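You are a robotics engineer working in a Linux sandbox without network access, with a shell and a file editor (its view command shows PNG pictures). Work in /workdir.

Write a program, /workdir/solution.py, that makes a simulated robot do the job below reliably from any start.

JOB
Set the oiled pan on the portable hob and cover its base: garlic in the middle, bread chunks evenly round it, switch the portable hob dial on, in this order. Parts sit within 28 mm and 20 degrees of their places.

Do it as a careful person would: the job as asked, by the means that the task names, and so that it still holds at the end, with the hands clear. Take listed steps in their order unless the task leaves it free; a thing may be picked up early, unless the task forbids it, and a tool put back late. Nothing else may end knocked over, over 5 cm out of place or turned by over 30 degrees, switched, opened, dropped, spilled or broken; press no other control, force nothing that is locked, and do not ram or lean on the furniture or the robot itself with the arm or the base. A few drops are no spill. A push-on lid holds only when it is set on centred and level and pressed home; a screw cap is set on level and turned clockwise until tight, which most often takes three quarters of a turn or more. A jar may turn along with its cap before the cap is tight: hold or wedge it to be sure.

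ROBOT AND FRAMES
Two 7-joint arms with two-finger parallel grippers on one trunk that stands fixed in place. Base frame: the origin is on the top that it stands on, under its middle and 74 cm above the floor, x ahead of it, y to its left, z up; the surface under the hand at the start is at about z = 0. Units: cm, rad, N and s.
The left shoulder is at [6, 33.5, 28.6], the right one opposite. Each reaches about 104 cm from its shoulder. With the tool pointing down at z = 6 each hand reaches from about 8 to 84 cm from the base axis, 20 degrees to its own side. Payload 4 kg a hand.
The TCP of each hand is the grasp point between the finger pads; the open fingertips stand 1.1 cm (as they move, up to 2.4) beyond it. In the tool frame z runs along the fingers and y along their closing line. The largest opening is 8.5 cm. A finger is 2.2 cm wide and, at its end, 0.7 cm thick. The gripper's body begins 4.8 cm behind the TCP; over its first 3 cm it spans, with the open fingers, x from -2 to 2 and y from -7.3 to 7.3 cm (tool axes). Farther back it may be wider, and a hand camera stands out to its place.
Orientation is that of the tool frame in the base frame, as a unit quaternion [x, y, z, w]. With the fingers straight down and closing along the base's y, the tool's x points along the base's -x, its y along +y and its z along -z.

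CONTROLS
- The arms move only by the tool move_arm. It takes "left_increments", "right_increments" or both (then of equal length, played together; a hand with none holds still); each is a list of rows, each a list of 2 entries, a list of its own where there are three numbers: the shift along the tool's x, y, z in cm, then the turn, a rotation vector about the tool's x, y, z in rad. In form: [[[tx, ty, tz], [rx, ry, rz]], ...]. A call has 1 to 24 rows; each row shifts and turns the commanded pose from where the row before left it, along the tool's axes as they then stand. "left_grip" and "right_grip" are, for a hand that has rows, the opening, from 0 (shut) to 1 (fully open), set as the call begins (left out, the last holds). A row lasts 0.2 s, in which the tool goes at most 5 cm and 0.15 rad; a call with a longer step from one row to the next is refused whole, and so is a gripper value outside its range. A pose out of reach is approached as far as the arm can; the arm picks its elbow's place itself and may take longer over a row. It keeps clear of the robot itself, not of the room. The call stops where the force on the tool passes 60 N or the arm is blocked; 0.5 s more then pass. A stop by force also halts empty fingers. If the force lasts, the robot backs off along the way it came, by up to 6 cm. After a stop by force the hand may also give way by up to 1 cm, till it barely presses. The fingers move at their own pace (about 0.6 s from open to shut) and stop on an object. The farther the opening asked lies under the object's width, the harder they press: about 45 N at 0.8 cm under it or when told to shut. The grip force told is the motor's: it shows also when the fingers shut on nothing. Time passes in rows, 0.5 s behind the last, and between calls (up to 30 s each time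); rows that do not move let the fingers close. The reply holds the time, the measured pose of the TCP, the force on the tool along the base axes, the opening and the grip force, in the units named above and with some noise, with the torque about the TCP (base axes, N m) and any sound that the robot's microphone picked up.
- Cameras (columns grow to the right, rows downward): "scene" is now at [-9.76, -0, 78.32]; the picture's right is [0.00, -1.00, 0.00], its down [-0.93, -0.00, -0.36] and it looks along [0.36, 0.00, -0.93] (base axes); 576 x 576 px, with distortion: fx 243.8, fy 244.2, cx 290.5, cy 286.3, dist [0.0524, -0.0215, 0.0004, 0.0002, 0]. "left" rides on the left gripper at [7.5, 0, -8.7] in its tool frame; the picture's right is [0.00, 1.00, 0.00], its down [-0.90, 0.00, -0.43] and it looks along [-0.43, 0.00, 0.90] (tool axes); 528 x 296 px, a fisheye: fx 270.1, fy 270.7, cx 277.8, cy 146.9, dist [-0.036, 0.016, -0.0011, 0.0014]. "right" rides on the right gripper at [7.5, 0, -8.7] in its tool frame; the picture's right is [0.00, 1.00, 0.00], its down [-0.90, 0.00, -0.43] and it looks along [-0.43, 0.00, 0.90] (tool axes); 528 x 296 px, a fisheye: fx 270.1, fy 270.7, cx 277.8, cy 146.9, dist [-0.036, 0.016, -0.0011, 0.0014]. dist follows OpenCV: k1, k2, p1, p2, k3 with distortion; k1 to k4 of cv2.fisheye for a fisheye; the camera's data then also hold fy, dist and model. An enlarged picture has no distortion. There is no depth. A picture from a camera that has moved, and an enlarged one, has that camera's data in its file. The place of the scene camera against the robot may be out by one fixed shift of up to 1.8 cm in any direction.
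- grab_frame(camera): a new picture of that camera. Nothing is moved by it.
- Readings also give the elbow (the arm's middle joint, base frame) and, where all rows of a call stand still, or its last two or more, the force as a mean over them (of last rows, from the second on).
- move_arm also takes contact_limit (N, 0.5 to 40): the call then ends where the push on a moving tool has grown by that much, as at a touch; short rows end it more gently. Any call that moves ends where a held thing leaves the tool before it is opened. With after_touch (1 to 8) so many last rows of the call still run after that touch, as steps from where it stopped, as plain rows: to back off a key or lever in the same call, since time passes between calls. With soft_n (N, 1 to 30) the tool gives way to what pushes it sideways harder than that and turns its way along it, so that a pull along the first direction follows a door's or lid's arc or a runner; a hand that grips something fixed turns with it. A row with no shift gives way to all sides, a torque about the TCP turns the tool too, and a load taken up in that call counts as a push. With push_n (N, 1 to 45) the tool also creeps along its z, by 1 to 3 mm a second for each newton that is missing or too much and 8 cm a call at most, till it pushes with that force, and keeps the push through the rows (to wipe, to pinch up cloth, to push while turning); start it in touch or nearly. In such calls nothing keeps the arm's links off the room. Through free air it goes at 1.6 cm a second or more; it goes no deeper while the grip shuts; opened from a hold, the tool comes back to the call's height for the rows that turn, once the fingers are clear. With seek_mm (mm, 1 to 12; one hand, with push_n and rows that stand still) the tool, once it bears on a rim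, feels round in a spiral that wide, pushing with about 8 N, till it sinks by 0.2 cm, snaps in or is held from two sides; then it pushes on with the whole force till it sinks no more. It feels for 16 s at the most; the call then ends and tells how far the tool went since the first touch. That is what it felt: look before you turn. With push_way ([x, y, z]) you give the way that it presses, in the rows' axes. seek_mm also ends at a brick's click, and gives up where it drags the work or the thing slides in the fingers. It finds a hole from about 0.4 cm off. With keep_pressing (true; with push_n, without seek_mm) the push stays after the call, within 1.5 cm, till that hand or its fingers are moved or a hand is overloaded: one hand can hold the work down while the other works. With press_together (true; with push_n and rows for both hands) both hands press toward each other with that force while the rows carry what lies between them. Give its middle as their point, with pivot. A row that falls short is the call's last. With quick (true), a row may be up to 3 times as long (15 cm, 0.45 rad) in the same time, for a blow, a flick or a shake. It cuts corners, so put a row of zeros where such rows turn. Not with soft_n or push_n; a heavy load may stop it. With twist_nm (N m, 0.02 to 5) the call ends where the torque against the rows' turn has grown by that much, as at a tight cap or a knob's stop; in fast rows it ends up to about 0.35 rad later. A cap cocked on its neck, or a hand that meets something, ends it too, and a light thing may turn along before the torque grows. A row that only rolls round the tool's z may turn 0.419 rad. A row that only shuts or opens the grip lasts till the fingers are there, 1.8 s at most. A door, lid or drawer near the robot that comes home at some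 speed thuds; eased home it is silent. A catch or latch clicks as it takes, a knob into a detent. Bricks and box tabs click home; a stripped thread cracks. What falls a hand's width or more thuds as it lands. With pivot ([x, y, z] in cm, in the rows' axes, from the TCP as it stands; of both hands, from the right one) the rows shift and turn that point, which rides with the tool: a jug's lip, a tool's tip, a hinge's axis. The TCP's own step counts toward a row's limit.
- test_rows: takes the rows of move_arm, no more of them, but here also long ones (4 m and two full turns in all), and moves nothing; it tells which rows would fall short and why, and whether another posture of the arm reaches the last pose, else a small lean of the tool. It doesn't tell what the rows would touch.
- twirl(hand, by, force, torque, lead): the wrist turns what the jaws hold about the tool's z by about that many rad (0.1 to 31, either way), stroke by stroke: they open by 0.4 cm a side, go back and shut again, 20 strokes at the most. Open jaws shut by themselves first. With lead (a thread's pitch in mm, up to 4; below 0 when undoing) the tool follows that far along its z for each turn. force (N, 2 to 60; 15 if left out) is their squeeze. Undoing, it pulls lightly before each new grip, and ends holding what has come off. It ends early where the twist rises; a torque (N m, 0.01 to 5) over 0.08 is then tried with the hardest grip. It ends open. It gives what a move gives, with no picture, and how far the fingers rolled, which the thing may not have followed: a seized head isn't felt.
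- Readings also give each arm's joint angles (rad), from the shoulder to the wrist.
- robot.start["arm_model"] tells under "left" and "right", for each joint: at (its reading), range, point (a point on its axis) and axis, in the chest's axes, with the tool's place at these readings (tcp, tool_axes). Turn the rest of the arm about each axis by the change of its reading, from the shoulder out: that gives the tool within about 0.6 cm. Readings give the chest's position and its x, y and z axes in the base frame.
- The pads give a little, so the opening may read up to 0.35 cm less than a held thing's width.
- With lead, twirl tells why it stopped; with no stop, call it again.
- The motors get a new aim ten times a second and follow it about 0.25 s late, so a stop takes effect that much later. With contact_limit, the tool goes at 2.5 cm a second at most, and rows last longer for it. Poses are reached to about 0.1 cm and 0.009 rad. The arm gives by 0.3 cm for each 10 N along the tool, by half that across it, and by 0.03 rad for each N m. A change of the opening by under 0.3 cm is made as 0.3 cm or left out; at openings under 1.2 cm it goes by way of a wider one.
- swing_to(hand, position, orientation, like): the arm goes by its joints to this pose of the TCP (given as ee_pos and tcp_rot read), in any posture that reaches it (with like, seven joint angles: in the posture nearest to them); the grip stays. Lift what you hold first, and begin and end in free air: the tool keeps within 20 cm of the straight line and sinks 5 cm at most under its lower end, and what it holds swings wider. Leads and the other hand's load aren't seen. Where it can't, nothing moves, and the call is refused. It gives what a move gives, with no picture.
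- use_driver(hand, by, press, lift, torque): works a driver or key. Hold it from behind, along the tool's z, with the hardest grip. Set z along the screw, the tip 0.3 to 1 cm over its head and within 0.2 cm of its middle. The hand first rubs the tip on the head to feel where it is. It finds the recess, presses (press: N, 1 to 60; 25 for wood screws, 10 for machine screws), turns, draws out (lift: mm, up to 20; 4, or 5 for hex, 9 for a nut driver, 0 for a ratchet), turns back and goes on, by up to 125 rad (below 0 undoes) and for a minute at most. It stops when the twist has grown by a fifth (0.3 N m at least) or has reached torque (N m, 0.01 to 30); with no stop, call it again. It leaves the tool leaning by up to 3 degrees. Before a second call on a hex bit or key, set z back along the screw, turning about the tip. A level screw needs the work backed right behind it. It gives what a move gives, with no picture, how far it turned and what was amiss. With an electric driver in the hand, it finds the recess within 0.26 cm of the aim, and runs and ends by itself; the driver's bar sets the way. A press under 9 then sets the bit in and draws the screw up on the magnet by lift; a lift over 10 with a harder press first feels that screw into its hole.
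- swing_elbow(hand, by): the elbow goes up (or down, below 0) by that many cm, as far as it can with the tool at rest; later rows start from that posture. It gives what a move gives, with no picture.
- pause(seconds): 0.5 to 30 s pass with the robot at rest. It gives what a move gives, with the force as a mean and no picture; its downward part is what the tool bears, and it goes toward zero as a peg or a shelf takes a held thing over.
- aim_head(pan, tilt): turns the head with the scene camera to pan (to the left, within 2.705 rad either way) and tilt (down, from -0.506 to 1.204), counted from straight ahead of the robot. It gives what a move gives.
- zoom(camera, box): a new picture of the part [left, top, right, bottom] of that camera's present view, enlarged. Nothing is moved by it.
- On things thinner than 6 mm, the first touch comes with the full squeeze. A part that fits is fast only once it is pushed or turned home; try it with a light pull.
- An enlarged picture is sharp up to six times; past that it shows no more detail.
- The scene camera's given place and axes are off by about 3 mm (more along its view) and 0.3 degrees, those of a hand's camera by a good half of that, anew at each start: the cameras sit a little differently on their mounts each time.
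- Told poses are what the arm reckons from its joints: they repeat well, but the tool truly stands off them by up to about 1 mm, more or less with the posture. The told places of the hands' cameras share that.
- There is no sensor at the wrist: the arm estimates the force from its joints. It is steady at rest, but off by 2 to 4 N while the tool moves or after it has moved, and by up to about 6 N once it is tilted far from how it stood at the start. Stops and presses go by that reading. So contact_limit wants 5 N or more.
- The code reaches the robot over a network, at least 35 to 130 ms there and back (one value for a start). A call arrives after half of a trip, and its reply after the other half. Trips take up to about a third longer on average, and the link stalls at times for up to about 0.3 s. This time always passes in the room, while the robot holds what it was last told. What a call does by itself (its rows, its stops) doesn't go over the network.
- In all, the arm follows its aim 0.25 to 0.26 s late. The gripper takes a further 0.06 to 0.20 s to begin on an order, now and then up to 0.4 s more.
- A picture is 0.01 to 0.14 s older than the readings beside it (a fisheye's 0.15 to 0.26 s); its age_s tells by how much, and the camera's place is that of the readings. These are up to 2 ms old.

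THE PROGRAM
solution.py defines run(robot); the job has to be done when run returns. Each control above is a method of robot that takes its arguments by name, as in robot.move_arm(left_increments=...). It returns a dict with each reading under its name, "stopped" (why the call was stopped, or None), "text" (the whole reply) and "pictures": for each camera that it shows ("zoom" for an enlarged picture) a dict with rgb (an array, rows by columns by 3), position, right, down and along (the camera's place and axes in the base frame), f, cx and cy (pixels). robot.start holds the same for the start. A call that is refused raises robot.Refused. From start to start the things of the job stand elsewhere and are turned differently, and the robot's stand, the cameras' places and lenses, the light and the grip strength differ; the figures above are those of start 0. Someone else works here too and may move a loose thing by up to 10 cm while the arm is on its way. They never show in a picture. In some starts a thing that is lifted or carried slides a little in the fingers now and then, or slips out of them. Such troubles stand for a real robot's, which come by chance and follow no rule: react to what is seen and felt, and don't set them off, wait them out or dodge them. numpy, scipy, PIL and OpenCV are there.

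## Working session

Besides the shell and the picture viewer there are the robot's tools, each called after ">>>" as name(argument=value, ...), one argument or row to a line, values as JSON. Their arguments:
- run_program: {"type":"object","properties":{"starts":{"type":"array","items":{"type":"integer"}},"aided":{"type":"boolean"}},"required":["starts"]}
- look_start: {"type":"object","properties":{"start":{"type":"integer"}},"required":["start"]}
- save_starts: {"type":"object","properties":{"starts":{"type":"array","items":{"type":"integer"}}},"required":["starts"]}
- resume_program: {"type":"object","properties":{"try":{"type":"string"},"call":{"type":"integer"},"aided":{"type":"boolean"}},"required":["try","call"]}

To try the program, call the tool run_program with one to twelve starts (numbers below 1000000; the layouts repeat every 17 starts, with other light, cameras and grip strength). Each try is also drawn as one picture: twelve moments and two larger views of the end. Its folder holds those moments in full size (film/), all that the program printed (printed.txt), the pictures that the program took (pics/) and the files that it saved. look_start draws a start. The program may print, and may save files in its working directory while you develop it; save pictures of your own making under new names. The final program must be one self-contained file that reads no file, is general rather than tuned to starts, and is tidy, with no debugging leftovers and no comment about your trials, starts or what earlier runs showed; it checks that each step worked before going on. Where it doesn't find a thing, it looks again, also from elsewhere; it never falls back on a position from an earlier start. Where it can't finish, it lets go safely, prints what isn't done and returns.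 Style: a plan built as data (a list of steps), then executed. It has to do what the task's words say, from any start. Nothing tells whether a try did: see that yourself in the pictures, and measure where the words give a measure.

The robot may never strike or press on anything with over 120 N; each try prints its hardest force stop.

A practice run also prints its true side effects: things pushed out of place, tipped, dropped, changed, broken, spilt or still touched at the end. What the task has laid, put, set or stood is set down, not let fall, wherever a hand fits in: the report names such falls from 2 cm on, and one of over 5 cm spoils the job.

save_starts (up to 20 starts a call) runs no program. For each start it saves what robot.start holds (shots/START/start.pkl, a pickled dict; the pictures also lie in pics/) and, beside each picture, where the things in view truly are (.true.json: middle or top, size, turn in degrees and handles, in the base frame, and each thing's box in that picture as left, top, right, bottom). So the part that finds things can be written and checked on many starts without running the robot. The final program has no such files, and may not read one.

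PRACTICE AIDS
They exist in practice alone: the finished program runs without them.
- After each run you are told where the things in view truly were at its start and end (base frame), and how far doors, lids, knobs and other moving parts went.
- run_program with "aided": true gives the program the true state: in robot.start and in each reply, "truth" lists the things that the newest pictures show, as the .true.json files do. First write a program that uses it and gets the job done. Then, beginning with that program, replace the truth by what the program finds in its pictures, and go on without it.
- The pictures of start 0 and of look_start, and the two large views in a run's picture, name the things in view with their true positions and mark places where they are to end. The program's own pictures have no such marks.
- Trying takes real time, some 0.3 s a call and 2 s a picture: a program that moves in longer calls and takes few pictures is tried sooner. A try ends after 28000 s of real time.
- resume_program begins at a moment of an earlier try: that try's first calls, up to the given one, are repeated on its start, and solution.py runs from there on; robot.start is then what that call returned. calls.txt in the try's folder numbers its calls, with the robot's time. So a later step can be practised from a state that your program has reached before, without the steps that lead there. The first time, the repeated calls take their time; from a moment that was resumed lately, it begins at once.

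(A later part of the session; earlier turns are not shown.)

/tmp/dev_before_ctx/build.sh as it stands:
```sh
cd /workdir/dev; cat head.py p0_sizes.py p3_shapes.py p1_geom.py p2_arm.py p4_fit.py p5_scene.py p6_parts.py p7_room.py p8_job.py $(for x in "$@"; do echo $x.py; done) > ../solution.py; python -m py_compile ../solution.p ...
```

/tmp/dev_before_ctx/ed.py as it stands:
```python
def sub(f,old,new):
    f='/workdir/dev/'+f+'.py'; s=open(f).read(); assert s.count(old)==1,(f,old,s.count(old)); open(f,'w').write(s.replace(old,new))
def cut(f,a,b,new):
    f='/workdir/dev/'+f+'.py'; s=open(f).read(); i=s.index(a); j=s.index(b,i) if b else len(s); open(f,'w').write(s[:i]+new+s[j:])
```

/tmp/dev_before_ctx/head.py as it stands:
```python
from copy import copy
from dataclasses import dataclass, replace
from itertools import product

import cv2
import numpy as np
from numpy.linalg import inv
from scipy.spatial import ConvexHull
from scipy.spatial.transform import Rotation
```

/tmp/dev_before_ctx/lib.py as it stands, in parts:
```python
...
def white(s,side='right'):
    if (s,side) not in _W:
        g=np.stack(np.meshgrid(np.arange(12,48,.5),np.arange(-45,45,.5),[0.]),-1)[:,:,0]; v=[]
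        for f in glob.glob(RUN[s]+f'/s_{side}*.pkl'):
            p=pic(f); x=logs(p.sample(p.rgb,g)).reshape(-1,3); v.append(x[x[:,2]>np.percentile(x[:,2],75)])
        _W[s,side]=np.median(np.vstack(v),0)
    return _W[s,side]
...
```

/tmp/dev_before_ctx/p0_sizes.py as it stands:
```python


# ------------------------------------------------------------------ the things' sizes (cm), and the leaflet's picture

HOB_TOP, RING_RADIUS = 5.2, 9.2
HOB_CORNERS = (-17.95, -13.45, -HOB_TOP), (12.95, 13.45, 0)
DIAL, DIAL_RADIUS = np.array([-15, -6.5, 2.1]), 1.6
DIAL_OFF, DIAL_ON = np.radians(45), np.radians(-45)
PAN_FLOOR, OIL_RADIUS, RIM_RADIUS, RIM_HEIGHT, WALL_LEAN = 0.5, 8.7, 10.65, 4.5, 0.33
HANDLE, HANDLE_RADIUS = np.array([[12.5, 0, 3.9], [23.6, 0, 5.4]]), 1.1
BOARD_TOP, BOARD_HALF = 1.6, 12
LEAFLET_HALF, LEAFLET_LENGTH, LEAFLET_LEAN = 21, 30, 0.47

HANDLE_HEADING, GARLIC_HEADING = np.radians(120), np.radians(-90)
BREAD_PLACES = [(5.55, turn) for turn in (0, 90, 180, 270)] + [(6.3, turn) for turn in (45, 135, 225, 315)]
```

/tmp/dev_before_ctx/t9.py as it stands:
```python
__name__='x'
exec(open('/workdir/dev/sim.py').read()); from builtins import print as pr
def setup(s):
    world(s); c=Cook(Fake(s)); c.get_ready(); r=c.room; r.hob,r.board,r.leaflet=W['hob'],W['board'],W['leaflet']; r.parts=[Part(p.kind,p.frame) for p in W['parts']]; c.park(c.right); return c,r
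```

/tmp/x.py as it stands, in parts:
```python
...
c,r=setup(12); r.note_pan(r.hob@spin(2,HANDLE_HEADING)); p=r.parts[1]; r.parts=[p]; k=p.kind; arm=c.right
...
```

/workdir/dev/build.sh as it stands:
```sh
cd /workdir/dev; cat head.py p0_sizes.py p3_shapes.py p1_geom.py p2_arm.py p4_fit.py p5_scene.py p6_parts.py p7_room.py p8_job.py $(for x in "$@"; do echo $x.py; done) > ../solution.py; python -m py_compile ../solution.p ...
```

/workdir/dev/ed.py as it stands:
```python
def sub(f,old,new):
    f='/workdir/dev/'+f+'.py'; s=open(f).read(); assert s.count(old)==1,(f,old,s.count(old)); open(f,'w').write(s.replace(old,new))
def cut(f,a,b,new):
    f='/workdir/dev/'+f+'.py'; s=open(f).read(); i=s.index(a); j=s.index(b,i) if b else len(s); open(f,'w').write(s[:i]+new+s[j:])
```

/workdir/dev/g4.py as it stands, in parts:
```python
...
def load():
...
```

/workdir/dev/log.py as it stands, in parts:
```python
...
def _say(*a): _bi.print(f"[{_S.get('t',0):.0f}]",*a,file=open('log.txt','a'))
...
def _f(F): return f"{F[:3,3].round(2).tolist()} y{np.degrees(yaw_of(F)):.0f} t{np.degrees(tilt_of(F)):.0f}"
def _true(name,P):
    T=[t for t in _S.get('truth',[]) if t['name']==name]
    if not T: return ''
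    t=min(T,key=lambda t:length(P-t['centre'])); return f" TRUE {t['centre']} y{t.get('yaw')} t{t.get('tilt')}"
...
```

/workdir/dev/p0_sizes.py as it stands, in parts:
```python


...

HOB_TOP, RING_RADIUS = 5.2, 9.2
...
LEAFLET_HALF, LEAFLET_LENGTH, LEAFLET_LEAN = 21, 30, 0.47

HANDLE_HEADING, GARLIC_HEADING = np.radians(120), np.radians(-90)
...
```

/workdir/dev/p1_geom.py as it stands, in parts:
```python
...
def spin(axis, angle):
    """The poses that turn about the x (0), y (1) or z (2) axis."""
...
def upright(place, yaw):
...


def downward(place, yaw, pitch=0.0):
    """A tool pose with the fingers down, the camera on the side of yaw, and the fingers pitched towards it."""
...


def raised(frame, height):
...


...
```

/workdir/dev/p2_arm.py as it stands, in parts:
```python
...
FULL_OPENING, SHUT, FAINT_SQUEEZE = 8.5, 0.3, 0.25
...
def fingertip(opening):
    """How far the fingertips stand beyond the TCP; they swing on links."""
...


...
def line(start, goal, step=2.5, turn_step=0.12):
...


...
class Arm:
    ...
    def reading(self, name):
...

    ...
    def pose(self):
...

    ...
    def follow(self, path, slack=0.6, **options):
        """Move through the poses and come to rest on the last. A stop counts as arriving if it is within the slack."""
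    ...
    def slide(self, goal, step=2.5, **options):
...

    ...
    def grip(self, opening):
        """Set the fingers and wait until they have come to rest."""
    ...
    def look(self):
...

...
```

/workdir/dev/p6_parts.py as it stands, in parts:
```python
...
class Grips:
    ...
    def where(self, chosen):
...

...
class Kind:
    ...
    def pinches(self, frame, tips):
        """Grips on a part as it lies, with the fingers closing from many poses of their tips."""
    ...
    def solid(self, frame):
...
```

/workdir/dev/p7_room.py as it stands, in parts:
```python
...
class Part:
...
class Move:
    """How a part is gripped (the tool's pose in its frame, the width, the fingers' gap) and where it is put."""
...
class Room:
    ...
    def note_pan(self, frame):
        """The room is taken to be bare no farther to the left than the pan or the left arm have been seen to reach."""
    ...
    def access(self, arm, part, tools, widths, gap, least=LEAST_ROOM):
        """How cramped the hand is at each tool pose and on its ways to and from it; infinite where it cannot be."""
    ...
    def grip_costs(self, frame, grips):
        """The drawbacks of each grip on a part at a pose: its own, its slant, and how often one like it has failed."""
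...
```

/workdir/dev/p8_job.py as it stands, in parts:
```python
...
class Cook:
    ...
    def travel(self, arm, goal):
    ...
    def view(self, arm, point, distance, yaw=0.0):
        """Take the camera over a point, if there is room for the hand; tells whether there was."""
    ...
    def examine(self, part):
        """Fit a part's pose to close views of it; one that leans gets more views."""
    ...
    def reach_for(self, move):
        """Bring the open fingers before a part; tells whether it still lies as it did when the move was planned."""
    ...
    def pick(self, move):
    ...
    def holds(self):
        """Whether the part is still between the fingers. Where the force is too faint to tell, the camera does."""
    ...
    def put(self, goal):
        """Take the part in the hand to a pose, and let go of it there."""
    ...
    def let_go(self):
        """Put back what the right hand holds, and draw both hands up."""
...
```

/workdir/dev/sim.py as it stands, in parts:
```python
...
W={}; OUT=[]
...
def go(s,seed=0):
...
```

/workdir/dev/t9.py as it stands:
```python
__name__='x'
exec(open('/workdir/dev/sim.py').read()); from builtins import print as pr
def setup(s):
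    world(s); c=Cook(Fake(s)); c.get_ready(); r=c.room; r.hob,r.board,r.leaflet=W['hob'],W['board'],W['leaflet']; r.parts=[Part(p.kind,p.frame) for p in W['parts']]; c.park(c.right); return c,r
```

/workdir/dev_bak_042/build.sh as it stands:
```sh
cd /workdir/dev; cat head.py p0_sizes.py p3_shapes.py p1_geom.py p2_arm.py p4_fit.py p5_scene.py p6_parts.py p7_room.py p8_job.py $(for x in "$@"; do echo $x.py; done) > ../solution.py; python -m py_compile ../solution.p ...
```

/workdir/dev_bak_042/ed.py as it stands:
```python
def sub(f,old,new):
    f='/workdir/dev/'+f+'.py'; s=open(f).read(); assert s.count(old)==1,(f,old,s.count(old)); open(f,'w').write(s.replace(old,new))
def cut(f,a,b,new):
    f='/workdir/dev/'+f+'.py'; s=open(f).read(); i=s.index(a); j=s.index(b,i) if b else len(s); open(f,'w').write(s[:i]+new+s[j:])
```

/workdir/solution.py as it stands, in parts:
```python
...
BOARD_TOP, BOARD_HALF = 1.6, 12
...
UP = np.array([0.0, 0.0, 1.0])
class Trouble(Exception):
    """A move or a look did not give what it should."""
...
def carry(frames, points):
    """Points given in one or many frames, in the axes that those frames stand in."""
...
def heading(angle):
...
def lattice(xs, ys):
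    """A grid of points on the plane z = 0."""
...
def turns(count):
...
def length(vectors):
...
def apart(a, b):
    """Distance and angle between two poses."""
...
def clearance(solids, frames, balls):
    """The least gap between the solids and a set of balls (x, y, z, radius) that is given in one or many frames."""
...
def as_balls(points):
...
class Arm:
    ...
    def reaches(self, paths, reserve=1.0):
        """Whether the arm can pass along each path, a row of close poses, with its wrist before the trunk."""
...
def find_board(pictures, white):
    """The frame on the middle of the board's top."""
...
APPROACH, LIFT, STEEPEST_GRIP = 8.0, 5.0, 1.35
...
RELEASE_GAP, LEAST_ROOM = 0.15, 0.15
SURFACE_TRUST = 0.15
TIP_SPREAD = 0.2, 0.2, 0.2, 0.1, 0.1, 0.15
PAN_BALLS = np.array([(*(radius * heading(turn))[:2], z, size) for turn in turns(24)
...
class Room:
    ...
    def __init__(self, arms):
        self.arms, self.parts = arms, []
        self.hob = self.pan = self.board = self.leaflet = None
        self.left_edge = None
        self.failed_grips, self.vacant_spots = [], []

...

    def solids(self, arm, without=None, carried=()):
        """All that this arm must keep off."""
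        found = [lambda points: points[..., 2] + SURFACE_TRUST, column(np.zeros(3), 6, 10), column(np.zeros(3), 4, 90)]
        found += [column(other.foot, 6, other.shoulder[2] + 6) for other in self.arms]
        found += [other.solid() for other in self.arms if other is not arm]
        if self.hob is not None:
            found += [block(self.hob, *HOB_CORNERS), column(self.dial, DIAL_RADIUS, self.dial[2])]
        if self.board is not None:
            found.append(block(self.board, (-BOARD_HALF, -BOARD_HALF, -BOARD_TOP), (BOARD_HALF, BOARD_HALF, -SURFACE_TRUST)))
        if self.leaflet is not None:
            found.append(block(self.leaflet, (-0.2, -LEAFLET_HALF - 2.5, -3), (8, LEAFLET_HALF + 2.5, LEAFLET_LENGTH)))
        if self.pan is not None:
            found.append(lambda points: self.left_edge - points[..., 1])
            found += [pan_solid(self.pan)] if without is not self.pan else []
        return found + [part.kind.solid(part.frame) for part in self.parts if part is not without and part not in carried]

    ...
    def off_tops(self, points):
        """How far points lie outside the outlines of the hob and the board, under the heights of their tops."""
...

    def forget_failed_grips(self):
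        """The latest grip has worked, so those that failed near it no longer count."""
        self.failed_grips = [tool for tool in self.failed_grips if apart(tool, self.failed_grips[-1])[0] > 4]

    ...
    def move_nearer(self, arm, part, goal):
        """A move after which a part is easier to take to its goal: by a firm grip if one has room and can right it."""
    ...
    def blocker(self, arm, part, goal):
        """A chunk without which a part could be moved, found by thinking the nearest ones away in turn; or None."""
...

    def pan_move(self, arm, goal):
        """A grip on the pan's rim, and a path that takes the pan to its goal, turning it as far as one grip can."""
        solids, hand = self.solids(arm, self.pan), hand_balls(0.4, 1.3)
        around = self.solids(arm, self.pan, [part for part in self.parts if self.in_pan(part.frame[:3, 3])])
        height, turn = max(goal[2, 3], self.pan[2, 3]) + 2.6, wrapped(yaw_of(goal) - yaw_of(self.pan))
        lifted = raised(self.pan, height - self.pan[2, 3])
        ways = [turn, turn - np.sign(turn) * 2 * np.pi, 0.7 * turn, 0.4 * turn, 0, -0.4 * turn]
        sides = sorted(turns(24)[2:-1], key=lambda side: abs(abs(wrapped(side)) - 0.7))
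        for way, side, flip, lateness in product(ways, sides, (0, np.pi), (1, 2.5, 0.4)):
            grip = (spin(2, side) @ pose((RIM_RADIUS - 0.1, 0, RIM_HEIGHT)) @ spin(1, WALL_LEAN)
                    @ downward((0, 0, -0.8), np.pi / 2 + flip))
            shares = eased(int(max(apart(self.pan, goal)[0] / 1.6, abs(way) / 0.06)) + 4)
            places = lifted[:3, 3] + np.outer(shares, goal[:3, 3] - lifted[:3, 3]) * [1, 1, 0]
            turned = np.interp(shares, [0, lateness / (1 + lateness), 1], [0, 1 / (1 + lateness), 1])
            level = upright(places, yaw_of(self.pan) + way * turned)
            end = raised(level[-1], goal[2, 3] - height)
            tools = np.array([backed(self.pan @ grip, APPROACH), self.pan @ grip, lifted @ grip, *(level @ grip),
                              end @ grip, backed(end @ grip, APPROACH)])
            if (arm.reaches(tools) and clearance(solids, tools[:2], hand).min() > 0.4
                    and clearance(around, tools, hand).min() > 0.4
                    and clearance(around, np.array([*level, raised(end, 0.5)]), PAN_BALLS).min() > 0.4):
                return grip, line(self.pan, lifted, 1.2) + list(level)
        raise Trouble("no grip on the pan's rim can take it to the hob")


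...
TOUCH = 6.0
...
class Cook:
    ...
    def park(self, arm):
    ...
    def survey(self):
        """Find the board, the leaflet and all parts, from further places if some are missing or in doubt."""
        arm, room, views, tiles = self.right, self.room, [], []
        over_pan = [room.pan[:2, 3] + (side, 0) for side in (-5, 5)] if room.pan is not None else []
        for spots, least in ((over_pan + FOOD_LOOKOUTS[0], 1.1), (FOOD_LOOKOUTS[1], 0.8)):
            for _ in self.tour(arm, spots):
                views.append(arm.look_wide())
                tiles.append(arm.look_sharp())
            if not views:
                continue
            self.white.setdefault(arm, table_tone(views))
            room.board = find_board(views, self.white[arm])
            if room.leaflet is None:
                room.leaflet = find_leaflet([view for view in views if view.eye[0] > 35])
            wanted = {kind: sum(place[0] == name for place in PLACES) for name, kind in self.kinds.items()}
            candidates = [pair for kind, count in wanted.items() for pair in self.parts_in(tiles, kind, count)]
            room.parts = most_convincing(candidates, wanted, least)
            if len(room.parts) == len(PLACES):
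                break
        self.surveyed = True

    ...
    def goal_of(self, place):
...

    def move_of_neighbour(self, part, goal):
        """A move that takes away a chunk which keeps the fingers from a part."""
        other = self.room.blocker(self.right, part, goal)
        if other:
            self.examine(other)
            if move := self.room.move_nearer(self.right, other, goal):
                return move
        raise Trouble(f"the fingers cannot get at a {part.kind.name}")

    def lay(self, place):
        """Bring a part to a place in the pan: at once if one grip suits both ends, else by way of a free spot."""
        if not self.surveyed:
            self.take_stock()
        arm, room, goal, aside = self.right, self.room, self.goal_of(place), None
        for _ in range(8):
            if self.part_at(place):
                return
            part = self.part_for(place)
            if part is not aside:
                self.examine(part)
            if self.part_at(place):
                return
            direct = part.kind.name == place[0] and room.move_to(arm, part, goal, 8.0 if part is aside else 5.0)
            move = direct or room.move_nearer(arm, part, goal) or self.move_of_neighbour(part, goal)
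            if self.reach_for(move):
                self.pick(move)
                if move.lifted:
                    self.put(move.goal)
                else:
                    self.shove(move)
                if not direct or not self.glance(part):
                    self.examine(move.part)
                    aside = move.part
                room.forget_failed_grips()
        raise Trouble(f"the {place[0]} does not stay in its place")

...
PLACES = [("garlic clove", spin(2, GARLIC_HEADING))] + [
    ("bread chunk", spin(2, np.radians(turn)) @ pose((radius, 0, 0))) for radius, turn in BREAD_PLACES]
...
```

View /workdir/dev/v.png

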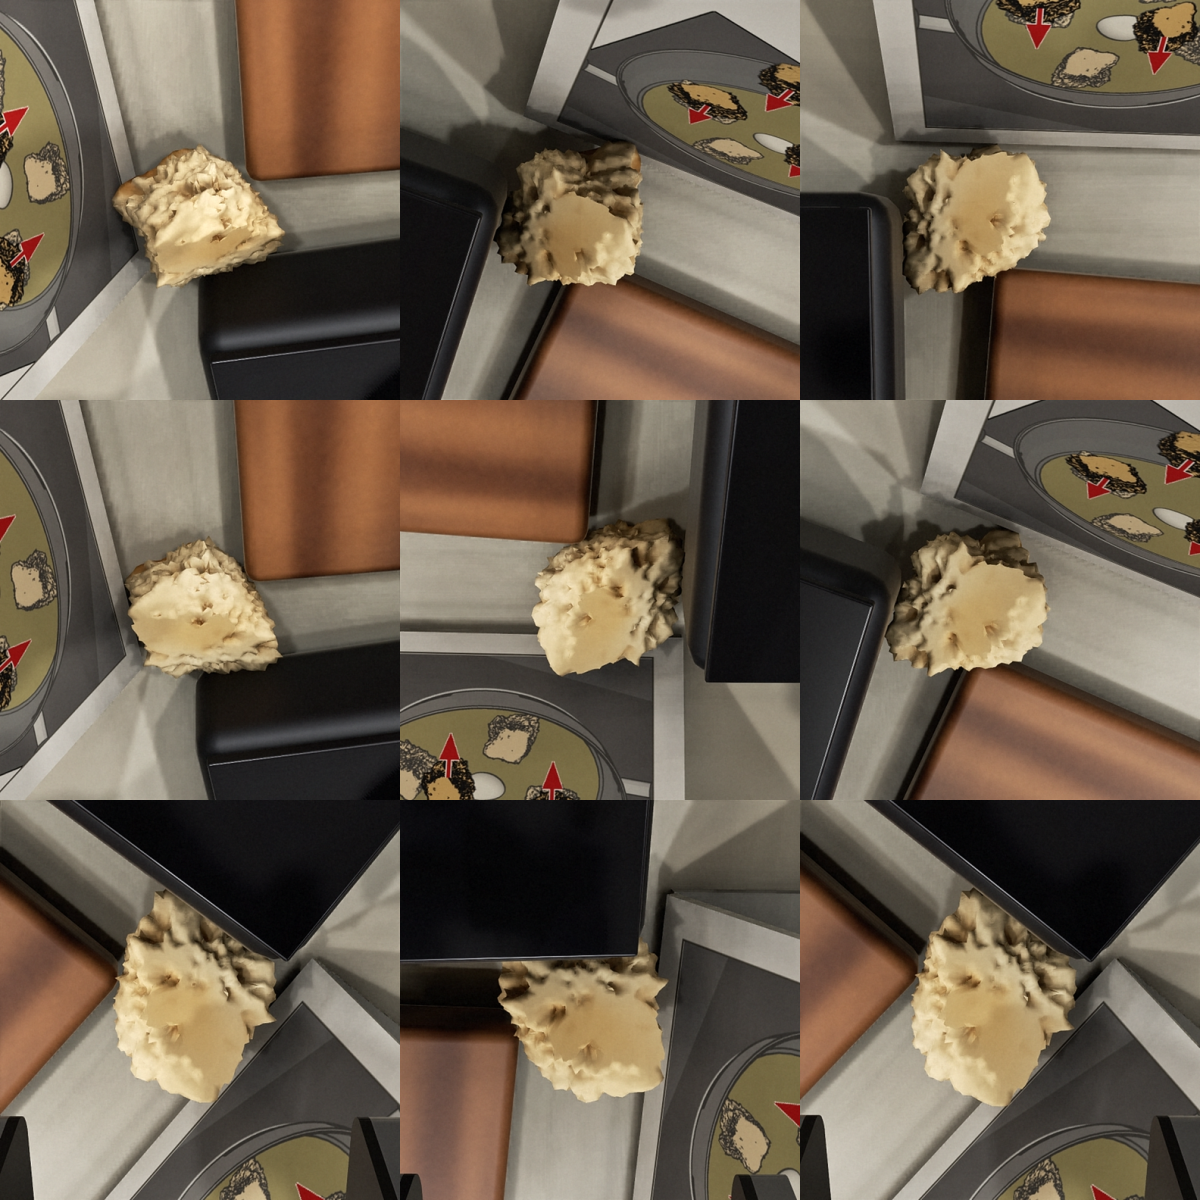

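```bash
cd /workdir; cat > dev/probe3.py <<'E'


# ---- development probe on 055_start1024 call 1224
def _known(c):
    r=c.room; r.hob=pose([38.87,8.36,5.2]); r.note_pan(r.hob@spin(2,HANDLE_HEADING)); r.left_edge=60
    c.right.lens_shift=np.array([-.14,.14,-.03]); c.white[c.right]=_pk.load(open('/workdir/runs/057_start1024/p040.pkl','rb'))['white']
    r.board=upright([37.35,-18.5,1.6],np.radians(86)); r.leaflet=upright([52.81,-24.75,0],np.radians(-2))@spin(1,LEAFLET_LEAN)
    r.parts=[Part(c.kinds['bread chunk'],_pk.load(open('/workdir/dev/k1.pkl','rb'))['F'][0])]; c.surveyed=True
def _lift(c):
    arm,r=c.right,c.room; p=r.parts[0]; c.examine(p)
    P=r.pinches(arm,p); P=P.where(P.widths<4.5); T=p.frame@P.poses
    k=r.grip_costs(p.frame,P)+r.access(arm,p,T,P.widths,.35); i=k.argmin(); _say('best',k[i],P.costs[i],P.widths[i])
    m=Move(p,P.poses[i],P.widths[i],.35,p.frame,k[i])
    if c.reach_for(m):
        c.pick(m); _say('held',c.holds()); arm.look()
        if c.holds(): c.put(pose([-14,-12,1.6])@p.frame)
        c.let_go()
def _board(c):
    arm,r=c.right,c.room
    arm.grip(SHUT); tool=downward(r.board[:3,3]+[4,4,fingertip(SHUT)],0)
    c.travel(arm,raised(tool,3)); arm.slide(raised(tool,-.5),.4,slack=9,contact_limit=6); _say('touch',_f(arm.pose),arm.reading('ft_force'))
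    arm.follow(line(arm.pose,pose([-3.5,0,0])@arm.pose,.4),slack=9,push_n=10); _say('slid',_f(arm.pose),arm.reading('ft_force'))
    arm.slide(raised(arm.pose,8)); arm.grip(8.5); c.view(arm,r.board[:3,3],44); arm.look(); _say(_true('bread board',r.board[:3,3]))
PLAN=[PLAN[0],('known',_known),('lift',_lift),('board',_board)]
RETRIES=0
E
sh dev/build.sh log probe3
```

```text
1920 ../solution.py
```

>>> resume_program(
  try="055_start1024",
  call=1224,
  aided=true,
)

```text
start 1024: the program ran to its end; ended at 2579 s after 55 calls; force stops 0; side effects: none; picture: runs/058_start1024/film.png
truly, at the start (base frame, cm): oiled pan middle [38.0, 36.0, 3.3], turned 60.0 degrees; garlic clove middle [21.0, -17.0, 0.9], turned 97.0 degrees; bread chunk middle [37.9, -7.2, 3.1], turned -143.0 degrees; bread chunk middle [23.8, -36.4, 1.5], turned 83.0 degrees; bread chunk middle [33.5, -36.5, 1.5], turned -89.0 degrees; bread chunk middle [40.8, -35.8, 1.5], turned -124.0 degrees; bread chunk middle [36.5, -26.2, 3.1], turned -9.0 degrees; bread chunk middle [31.5, -18.2, 3.1], turned -38.0 degrees; bread chunk middle [44.9, -19.1, 3.1], turned 86.0 degrees; bread chunk middle [26.2, -7.2, 3.1], turned 169.0 degrees; portable hob dial middle [23.8, 1.9, 6.3], turned to 0.0 degrees (shut 0.0, open 90.0); bread board middle [37.2, -18.6, 0.8], turned -94.0 degrees; leaflet middle [62.5, -26.0, 13.3], turned -91.0 degrees
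truly, at the end (base frame, cm): oiled pan middle [35.6, 13.6, 8.5], turned -150.0 degrees; garlic clove middle [39.2, 8.5, 6.6], turned -87.0 degrees; bread chunk middle [34.5, 3.8, 7.2], turned -135.0 degrees; bread chunk middle [34.6, 12.7, 7.2], turned 137.0 degrees; bread chunk middle [44.5, 8.1, 7.2], turned -7.0 degrees; bread chunk middle [38.8, 2.7, 7.2], turned -93.0 degrees; bread chunk middle [39.2, 13.7, 7.2], turned 92.0 degrees; bread chunk middle [33.4, 8.3, 7.2], turned 179.0 degrees; bread chunk middle [51.3, -7.6, 1.2], turned 98.0 degrees; bread chunk middle [43.5, 12.4, 7.2], turned 44.0 degrees; portable hob dial middle [23.8, 1.9, 6.3], turned to 0.0 degrees (shut 0.0, open 90.0); bread board middle [31.5, -19.2, 0.8], turned -86.0 degrees; leaflet middle [62.6, -26.0, 13.3], turned -91.0 degrees
truly, parts that move: portable hob dial turns from 0 (shut) to 90 (open) degrees: 0 at the start, 0 to 0 on the way, 0 at the end
board: the right arm ended 6.1 cm and 0.00 rad short (stopped in row 2
board: the right arm ended 6.0 cm and 0.00 rad short (stopped in row 2
Not done:
```

```bash
cd /workdir && cut -c1-230 runs/058*/log.txt | head -40
```

```text
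[2474] swing_to left
[2484] swing_to right
[2508] examine [51.76, -7.35, 1.93] y101 t143 q0.91 p4 TRUE [51.6, -7.2, 1.8] y107.0 t147 
[2508] best 1.3385028958816974 0.8767944874830256 3.615920376027372
[2530] glance True [51.82, -7.34, 1.93] y109 t143 q0.90 p5 TRUE [51.6, -7.2, 1.8] y107.0 t147 
[2545] pick cost 1.3 w3.62 gap 0.35 slant 16 4.09>4.1/0.1 3.54>3.53/1.1 goal [51.76, -7.35, 1.93] y101 t143 call 31 
[2545] holds False F0.1 [51.8, -7.36, 6.91] y104 t143 TRUE [51.6, -7.3, 1.8] y110.0 t149 
[2545] held False
[2545] holds False F0.1 [51.8, -7.36, 6.91] y104 t143 TRUE [51.6, -7.3, 1.8] y110.0 t149 
[2545] holds False F0.1 [51.8, -7.36, 6.91] y104 t143 TRUE [51.6, -7.3, 1.8] y110.0 t149 
[2558] STOP row 10 (right hand): the force on the tool changed by as much as was a
[2558] touch [41.41, -14.54, 4.03] y-0 t180 [-1.4  0.1  0.2]
[2562] slid [38.08, -14.51, 3.99] y0 t180 [-1.4  1.9 10.6]
[2563] STOP row 2 (right hand): the held thing left the tool
[2563] !! board: the right arm ended 6.1 cm and 0.00 rad short (stopped in row 2 (right hand): the held thing left the tool; the commanded pose is now the measured one)
[2575] STOP row 11 (right hand): the force on the tool changed by as much as was a
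[2575] touch [41.35, -14.53, 4.0] y-0 t180 [-1.  -0.1  1.6]
[2578] slid [38.05, -14.45, 4.0] y-0 t180 [ 0.6 -0.3  9.6]
[2579] STOP row 2 (right hand): the held thing left the tool
[2579] !! board: the right arm ended 6.0 cm and 0.00 rad short (stopped in row 2 (right hand): the held thing left the tool; the commanded pose is now the measured one)
[2579] !! Not done: board
[2579] END real 102 cpu 16 pics 9 calls 52
```

```bash
cd /workdir; cat dev/p1_geom.py | sed -n 1,150p; grep -n "def find_board" -A22 dev/p5_scene.py; cat dev/head.py
```

```text
# ------------------------------------------------------------------ poses and pictures

UP = np.array([0.0, 0.0, 1.0])


class Trouble(Exception):
    """A move or a look did not give what it should."""


def pose(place=(0, 0, 0), rotation=np.eye(3)):
    """One pose, or one for each of many places, as 4 x 4 matrices."""
    result = np.tile(np.eye(4), (*np.shape(place)[:-1], 1, 1))
    result[..., :3, :3], result[..., :3, 3] = rotation, place
    return result


def spin(axis, angle):
    """The poses that turn about the x (0), y (1) or z (2) axis."""
    a, b = (axis + 1) % 3, (axis + 2) % 3
    result = np.tile(np.eye(4), (*np.shape(angle), 1, 1))
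    result[..., a, a] = result[..., b, b] = np.cos(angle)
    result[..., b, a], result[..., a, b] = np.sin(angle), -np.sin(angle)
    return result


def upright(place, yaw):
    return pose(place) @ spin(2, yaw)


def downward(place, yaw, pitch=0.0):
    """A tool pose with the fingers down, the camera on the side of yaw, and the fingers pitched towards it."""
    return upright(place, yaw) @ spin(0, np.pi) @ spin(1, pitch)


def raised(frame, height):
    return pose(np.multiply.outer(height, UP)) @ frame


def backed(tool, distance):
    return tool @ pose(np.multiply.outer(distance, -UP))


def carry(frames, points):
    """Points given in one or many frames, in the axes that those frames stand in."""
    return points @ np.swapaxes(frames[..., :3, :3], -1, -2) + frames[..., None, :3, 3]


def heading(angle):
    return np.stack([np.cos(angle), np.sin(angle), 0 * angle], -1)


def yaw_of(frame):
    return np.arctan2(frame[1, 0], frame[0, 0])


def tilt_of(frames):
    return np.arccos(np.clip(frames[..., 2, 2], -1, 1))


def wrapped(angle):
    return (angle + np.pi) % (2 * np.pi) - np.pi


def lattice(xs, ys):
    """A grid of points on the plane z = 0."""
    return np.dstack([*np.meshgrid(xs, ys), np.zeros((len(ys), len(xs)))])


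def turns(count):
    return np.arange(count) * 2 * np.pi / count


def length(vectors):
    return np.linalg.norm(vectors, axis=-1)


def apart(a, b):
    """Distance and angle between two poses."""
    cosine = (np.trace(a[:3, :3].T @ b[:3, :3]) - 1) / 2
    return length(a[:3, 3] - b[:3, 3]), np.arccos(np.clip(cosine, -1, 1))


def between(a, b, share):
    turn = Rotation.from_matrix(a[:3, :3].T @ b[:3, :3]).as_rotvec()
    return pose(a[:3, 3] + share * (b[:3, 3] - a[:3, 3]), a[:3, :3] @ Rotation.from_rotvec(share * turn).as_matrix())


class Picture:
    """A hand camera's picture, with the geometry that links its pixels to the base frame."""

    def __init__(self, data):
        self.rgb = data.get("rgb")
        self.eye = np.array(data["position"], float)
        self.axes = np.array([data["right"], data["down"], data["along"]], float)
        self.focal = np.array([data["f"], data.get("fy", data["f"])])
        self.middle = np.array([data["cx"], data["cy"]])
        self.bend = data["dist"] if data.get("model") == "fisheye" else None

    def pixels(self, points):
        local = (points - self.eye) @ self.axes.T
        if self.bend is None:
            return self.middle + self.focal * local[..., :2] / local[..., 2:]
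        radius = length(local[..., :2]) + 1e-9
        angle = np.arctan2(radius, local[..., 2])
        bent = angle * np.polyval([*self.bend[::-1], 1], angle ** 2)
        return self.middle + self.focal * local[..., :2] * (bent / radius)[..., None]

    def ground(self, pixels, level):
        """Where pixels of an enlarged picture lie on a level plane."""
        rays = (pixels - self.middle) / self.focal @ self.axes[:2] + self.axes[2]
        return self.eye + rays * (level - self.eye[2]) / np.minimum(rays[..., 2:], -1e-3)

    def shows(self, points, border=0.0):
        at = self.pixels(points)
        ahead = (points - self.eye) @ self.axes[2] > 0.6 * length(points - self.eye)
        return ahead & (at >= border).all(-1) & (at <= np.array(self.rgb.shape[1::-1]) - 1 - border).all(-1)

    def scale_at(self, point):
        """Pixels per centimetre at a point."""
        return self.focal[0] / length(point - self.eye)

    def around(self, point, radius, pixel):
        """The part of an enlarged picture round a point, reduced to pixels of that size where it is finer."""
        middle, scale = self.pixels(point), self.scale_at(point)
        low, high = (np.clip(middle + side * radius * scale, 0, self.rgb.shape[1::-1]).astype(int) for side in (-1, 1))
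        size = np.rint((high - low) * min(1, 1 / (pixel * scale))).astype(int)
        part, factor = copy(self), size / (high - low)
        part.rgb = cv2.resize(self.rgb[low[1]:high[1], low[0]:high[0]], size.tolist(), interpolation=cv2.INTER_AREA)
        part.focal, part.middle = self.focal * factor, (self.middle - low + 0.5) * factor - 0.5
        return part

    def sample(self, image, points):
        """The image, which has this picture's size, where a grid of points falls in it."""
        at = self.pixels(points).astype(np.float32)
        return cv2.remap(image, at[..., 0], at[..., 1], cv2.INTER_LINEAR)


# ------------------------------------------------------------------ solids, as functions that tell how far off points are

def beyond(excess):
    return length(np.maximum(excess, 0)) + np.minimum(excess.max(-1), 0)


def block(frame, low, high):
    back, middle, half = inv(frame), np.add(low, high) / 2, np.subtract(high, low) / 2
    return lambda points: beyond(np.abs(carry(back, points) - middle) - half)


80:def find_board(pictures, white):
81-    """The frame on the middle of the board's top."""
82-    def search(near, reach, step, yaws):
83-        return match(pictures, lambda rgb: ramp(tones(rgb, white)[..., 0], 0.1, 0.3),
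84-                     lambda x, y: rim_of(np.maximum(abs(x), abs(y)), BOARD_HALF - 2, BOARD_HALF, BOARD_HALF + 2),
85-                     20, near, reach, step, yaws)
86-
87-    board, _ = search(np.array([35, -15, BOARD_TOP]), 40, 0.5, turns(72)[:18])
88-    board, brown = search(board[:3, 3], 1.2, 0.15, yaw_of(board) + np.linspace(-0.06, 0.06, 13))
89-    return board if brown > 0.35 else None
90-
91-
92-def find_leaflet(pictures):
93-    """The frame at the middle of the leaflet's foot, z up its face: the sloping plane on which the pictures agree."""
94-    face = np.roll(lattice(np.arange(-70, 50, 0.25), np.arange(0.5, 9, 0.25)), 1, axis=-1)
95-    window = np.ones(int(8 * LEAFLET_HALF))
96-    best = None, 0.0
97-    for ahead in np.arange(38, 68, 0.4):
98-        for yaw in np.linspace(-0.12, 0.12, 9):
99-            frame = upright((ahead, -25, 0), yaw) @ spin(1, LEAFLET_LEAN) @ pose((0, 25, 0))
100-            points = carry(frame, face)
101-            layers = [tones(picture.sample(picture.rgb, points))[..., 2] for picture in pictures]
102-            layers = np.array([np.tanh(6 * (layer - blurred(layer, 2.5))) * picture.shows(points, 3)
"""Set the oiled pan on the hob, lay the garlic in its middle and the bread round it, and switch the hob on.

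All things are found with the hands' cameras. The left hand carries the pan by its rim; the right hand moves the food and
turns the dial. PLAN, at the end, lists the steps. Lengths are in cm, angles in rad, and poses are 4 x 4 matrices.
"""
from contextlib import suppress
from copy import copy
from dataclasses import dataclass
from functools import partial
from itertools import chain, product

import cv2
import numpy as np
from numpy.linalg import inv
from scipy.spatial import ConvexHull
from scipy.spatial.transform import Rotation
```

```bash
cd /workdir && python - <<'E'
exec(open('dev/ed.py').read())
sub('p7_room','SURFACE_TRUST = 0.15\n','SURFACE_TRUST, BOARD_LEEWAY = 0.15, 4.0\n')
sub('p7_room','        self.left_edge = None\n','        self.left_edge = self.board_home = None\n')
sub('p7_room','''    def solids(self, arm, without=None, carried=()):''','''    def note_board(self, frame):
        self.board = frame
        if self.board_home is None and frame is not None:
            self.board_home = frame[:3, 3]

    def solids(self, arm, without=None, carried=()):''')
sub('p7_room','''    def forget_failed_grips(self):''','''    def failures_at(self, part):
        return sum(apart(tool, part.frame)[0] < 4 for tool in self.failed_grips)

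    def forget_failed_grips(self):''')
sub('p7_room','''    def pan_move(self, arm, goal):''','''    def board_way(self, arm, part):
        """Where shut fingers can stand over the board, and a shift within its leeway that frees a part beside it."""
        bare, centre, edge = copy(self), part.frame[:3, 3], np.linspace(-BOARD_HALF, BOARD_HALF, 17)
        bare.board, bare.parts, top = None, [], lattice(edge, edge).reshape(-1, 3)
        shifts = np.vstack([(0, 0, 0), self.board_home + BOARD_LEEWAY * heading(turns(16)) - self.board[:3, 3]])
        gaps = clearance(bare.solids(arm), pose(shifts) @ self.board, as_balls(top))
        offs = np.where(gaps > min(gaps[0], 1.5) - 0.1, self.off_tops(centre - shifts)[BOARD_TOP], -np.inf)
        if not -0.5 < offs[0] < min(3.5, offs.max() - 1.5):
            return None
        spots = carry(self.board, 0.5 * top) + (fingertip(SHUT) + 1) * UP
        tools, shift = downward(spots[:, None], turns(4)).reshape(-1, 4, 4), pose(shifts[offs.argmax()])
        costs = self.access(arm, part, tools, np.full(len(tools), SHUT), 1.0) + 0.3 * length((tools - self.board)[:, :2, 3])
        costs[~arm.reaches(shift @ tools[:, None])] = np.inf
        return (tools[costs.argmin()], shift) if costs.min() < np.inf else None

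    def pan_move(self, arm, goal):''')
sub('p8_job','room.board = find_board(views, self.white[arm])','room.note_board(find_board(views, self.white[arm]))')
cut('p8_job','    def move_of_neighbour(self, part, goal):','    def lay(self, place):','''    def move_of_neighbour(self, part, goal):
        """A move that takes away a chunk which keeps the fingers from a part, or None."""
        other = self.room.blocker(self.right, part, goal)
        if other:
            self.examine(other)
        return other and self.room.move_nearer(self.right, other, goal)

    def make_room(self, part):
        """Draw the board a little back from a part that is wedged beside it; tells whether it had a way to go."""
        arm, room = self.right, self.room
        way = room.board is not None and room.board_way(arm, part)
        if not way:
            return False
        tool, shift = way
        arm.grip(SHUT)
        self.travel(arm, raised(tool, LIFT))
        arm.slide(tool, contact_limit=TOUCH)
        arm.slide(raised(tool, -1.5), 0.4, slack=1.0, contact_limit=TOUCH)
        arm.slide(shift @ arm.pose, 0.4, slack=np.inf, push_n=10)
        for slack in (np.inf, 0.6):  # as the board leaves the fingertips, the arm may stop as if it had lost something
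            arm.slide(raised(shift @ tool, LIFT), slack=slack)
        room.failed_grips.clear()
        self.survey()
        return True

''')
sub('p8_job','''self.move_of_neighbour(part, goal)
            if self.reach_for(move):''','''self.move_of_neighbour(part, goal)
            if (not move or room.failures_at(part) > 1) and self.make_room(part):
                continue
            if not move:
                raise Trouble(f"the fingers cannot get at a {part.kind.name}")
            if self.reach_for(move):''')
E
cat > dev/k3.py <<'E'
__name__='x'
exec(open('/workdir/dev/t9.py').read())
D=pickle.load(open('/workdir/dev/k1.pkl','rb'))
c,r=setup(4); r.hob,r.leaflet=D['hob'],D['leaf']; r.note_board(D['board']); r.note_pan(W['pan']); r.note_pan(r.hob@spin(2,HANDLE_HEADING)); c.park(c.left)
K=c.kinds['bread chunk']; arm=c.right
pr([p.frame[:3,3].round().tolist() for p in r.parts])
F=pose([51.5,-7.2,1.3],D['F'][0][:3,:3]); p=Part(K,F); r.parts.append(p)
for at in ([51.5,-7.2,1.3],[40,-6,1.5],[51.5,-20,1.5],[24,-20,1.5],[36,-32.5,1.5],[38,-20,3.1],[24,-31,1.5]):
    p.frame=pose(at,F[:3,:3]); w=r.board_way(arm,p); pr(at,w and (fr(w[0]),w[1][:3,3].round(1)))
p.frame=F; r.parts=[p]; t,s=r.board_way(arm,p); r.note_board(pose(.86*s[:3,3])@r.board); pr(r.board_way(arm,p))
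m=r.move_nearer(arm,p,c.goal_of(PLACES[8])); pr(m and (m.cost,m.width,m.lifted,fr(m.goal)))
E
python dev/k3.py; sh dev/build.sh; awk 'length>125' solution.py
```

```text
[[21.0, -17.0, 1.0], [38.0, -7.0, 3.0], [24.0, -36.0, 2.0], [34.0, -36.0, 2.0], [41.0, -36.0, 2.0], [36.0, -26.0, 3.0], [32.0, -18.0, 3.0], [45.0, -19.0, 3.0], [26.0, -7.0, 3.0]]
[51.5, -7.2, 1.3] ('[41.53, -14.9, 5.03] y0 t180', array([-4.,  0.,  0.]))
[40, -6, 1.5] ('[40.49, -18.58, 5.03] y0 t180', array([ 0., -4.,  0.]))
[51.5, -20, 1.5] ('[41.53, -14.9, 5.03] y0 t180', array([-4.,  0.,  0.]))
[24, -20, 1.5] ('[39.0, -18.47, 5.03] y0 t180', array([ 2.8, -2.8,  0. ]))
[36, -32.5, 1.5] None
[38, -20, 3.1] None
[24, -31, 1.5] ('[39.0, -18.47, 5.03] y0 t180', array([ 2.8, -2.8,  0. ]))
None
(np.float64(14.555077611521375), np.float64(3.761813627399808), True, '[39.5, -19.5, 4.14] y121 t80')
1855 ../solution.py
```

```bash
cd /workdir && python - <<'E'
exec(open('dev/ed.py').read())
sub('p7_room','''        gaps = clearance(bare.solids(arm), pose(shifts) @ self.board, as_balls(top))
        offs = np.where(gaps > min(gaps[0], 1.5) - 0.1, self.off_tops(centre - shifts)[BOARD_TOP], -np.inf)
''','''        gaps = np.array([solid(carry(pose(shifts) @ self.board, top)).min(1) for solid in bare.solids(arm)])
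        no_nearer = (gaps > np.minimum(gaps[:, :1], 4) - 0.5).all(0)
        offs = np.where(no_nearer, self.off_tops(centre - shifts)[BOARD_TOP], -np.inf)
''')
E
python dev/k3.py; sh dev/build.sh log resume2
```

```text
[[21.0, -17.0, 1.0], [38.0, -7.0, 3.0], [24.0, -36.0, 2.0], [34.0, -36.0, 2.0], [41.0, -36.0, 2.0], [36.0, -26.0, 3.0], [32.0, -18.0, 3.0], [45.0, -19.0, 3.0], [26.0, -7.0, 3.0]]
[51.5, -7.2, 1.3] ('[41.53, -14.9, 5.03] y0 t180', array([-4.,  0.,  0.]))
[40, -6, 1.5] ('[40.49, -18.58, 5.03] y0 t180', array([ 0., -4.,  0.]))
[51.5, -20, 1.5] ('[41.53, -14.9, 5.03] y0 t180', array([-4.,  0.,  0.]))
[24, -20, 1.5] None
[36, -32.5, 1.5] None
[38, -20, 3.1] None
[24, -31, 1.5] None
None
(np.float64(14.555077611521375), np.float64(3.761813627399808), True, '[39.5, -19.5, 4.14] y121 t80')
1949 ../solution.py
```

>>> resume_program(
  try="055_start1024",
  call=1224,
  aided=true,
)

```text
start 1024: the program ran to its end; ended at 3709 s after 667 calls; force stops 0; side effects: none; picture: runs/059_start1024/film.png
truly, at the start (base frame, cm): oiled pan middle [38.0, 36.0, 3.3], turned 60.0 degrees; garlic clove middle [21.0, -17.0, 0.9], turned 97.0 degrees; bread chunk middle [37.9, -7.2, 3.1], turned -143.0 degrees; bread chunk middle [23.8, -36.4, 1.5], turned 83.0 degrees; bread chunk middle [33.5, -36.5, 1.5], turned -89.0 degrees; bread chunk middle [40.8, -35.8, 1.5], turned -124.0 degrees; bread chunk middle [36.5, -26.2, 3.1], turned -9.0 degrees; bread chunk middle [31.5, -18.2, 3.1], turned -38.0 degrees; bread chunk middle [44.9, -19.1, 3.1], turned 86.0 degrees; bread chunk middle [26.2, -7.2, 3.1], turned 169.0 degrees; portable hob dial middle [23.8, 1.9, 6.3], turned to 0.0 degrees (shut 0.0, open 90.0); bread board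 middle [37.2, -18.6, 0.8], turned -94.0 degrees; leaflet middle [62.5, -26.0, 13.3], turned -91.0 degrees
truly, at the end (base frame, cm): oiled pan middle [35.6, 13.6, 8.5], turned -150.0 degrees; garlic clove middle [39.2, 8.5, 6.6], turned -87.0 degrees; bread chunk middle [34.1, 5.0, 7.2], turned -148.0 degrees; bread chunk middle [34.6, 12.7, 7.2], turned 137.0 degrees; bread chunk middle [44.5, 8.1, 7.2], turned -7.0 degrees; bread chunk middle [43.3, 3.5, 7.2], turned -48.0 degrees; bread chunk middle [39.2, 13.7, 7.2], turned 92.0 degrees; bread chunk middle [33.4, 8.5, 7.2], turned -178.0 degrees; bread chunk middle [39.7, 2.7, 7.2], turned -92.0 degrees; bread chunk middle [43.5, 12.4, 7.2], turned 44.0 degrees; portable hob dial middle [23.8, 1.9, 6.3], turned to 90.0 degrees (shut 0.0, open 90.0); bread board middle [33.9, -18.4, 0.8], turned -93.0 degrees
truly, parts that move: portable hob dial turns from 0 (shut) to 90 (open) degrees: 0 at the start, 0 to 90 on the way, 90 at the end
lay a bread chunk in place 8: a bread chunk is not where it was seen
lay a bread chunk in place 8: the right arm ended 2.5 cm and 0.00 rad 
lay a bread chunk in place 8: the bread chunk has slipped
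lay a bread chunk in place 8: the bread chunk has slipped
lay a bread chunk in place 8: the right arm ended 18.6 cm and 1.94 rad
lay a bread chunk in place 8: the right arm ended 3.5 cm and 0.00 rad 
Done: the pan is on the hob with its base covered, and the hob is on.
```

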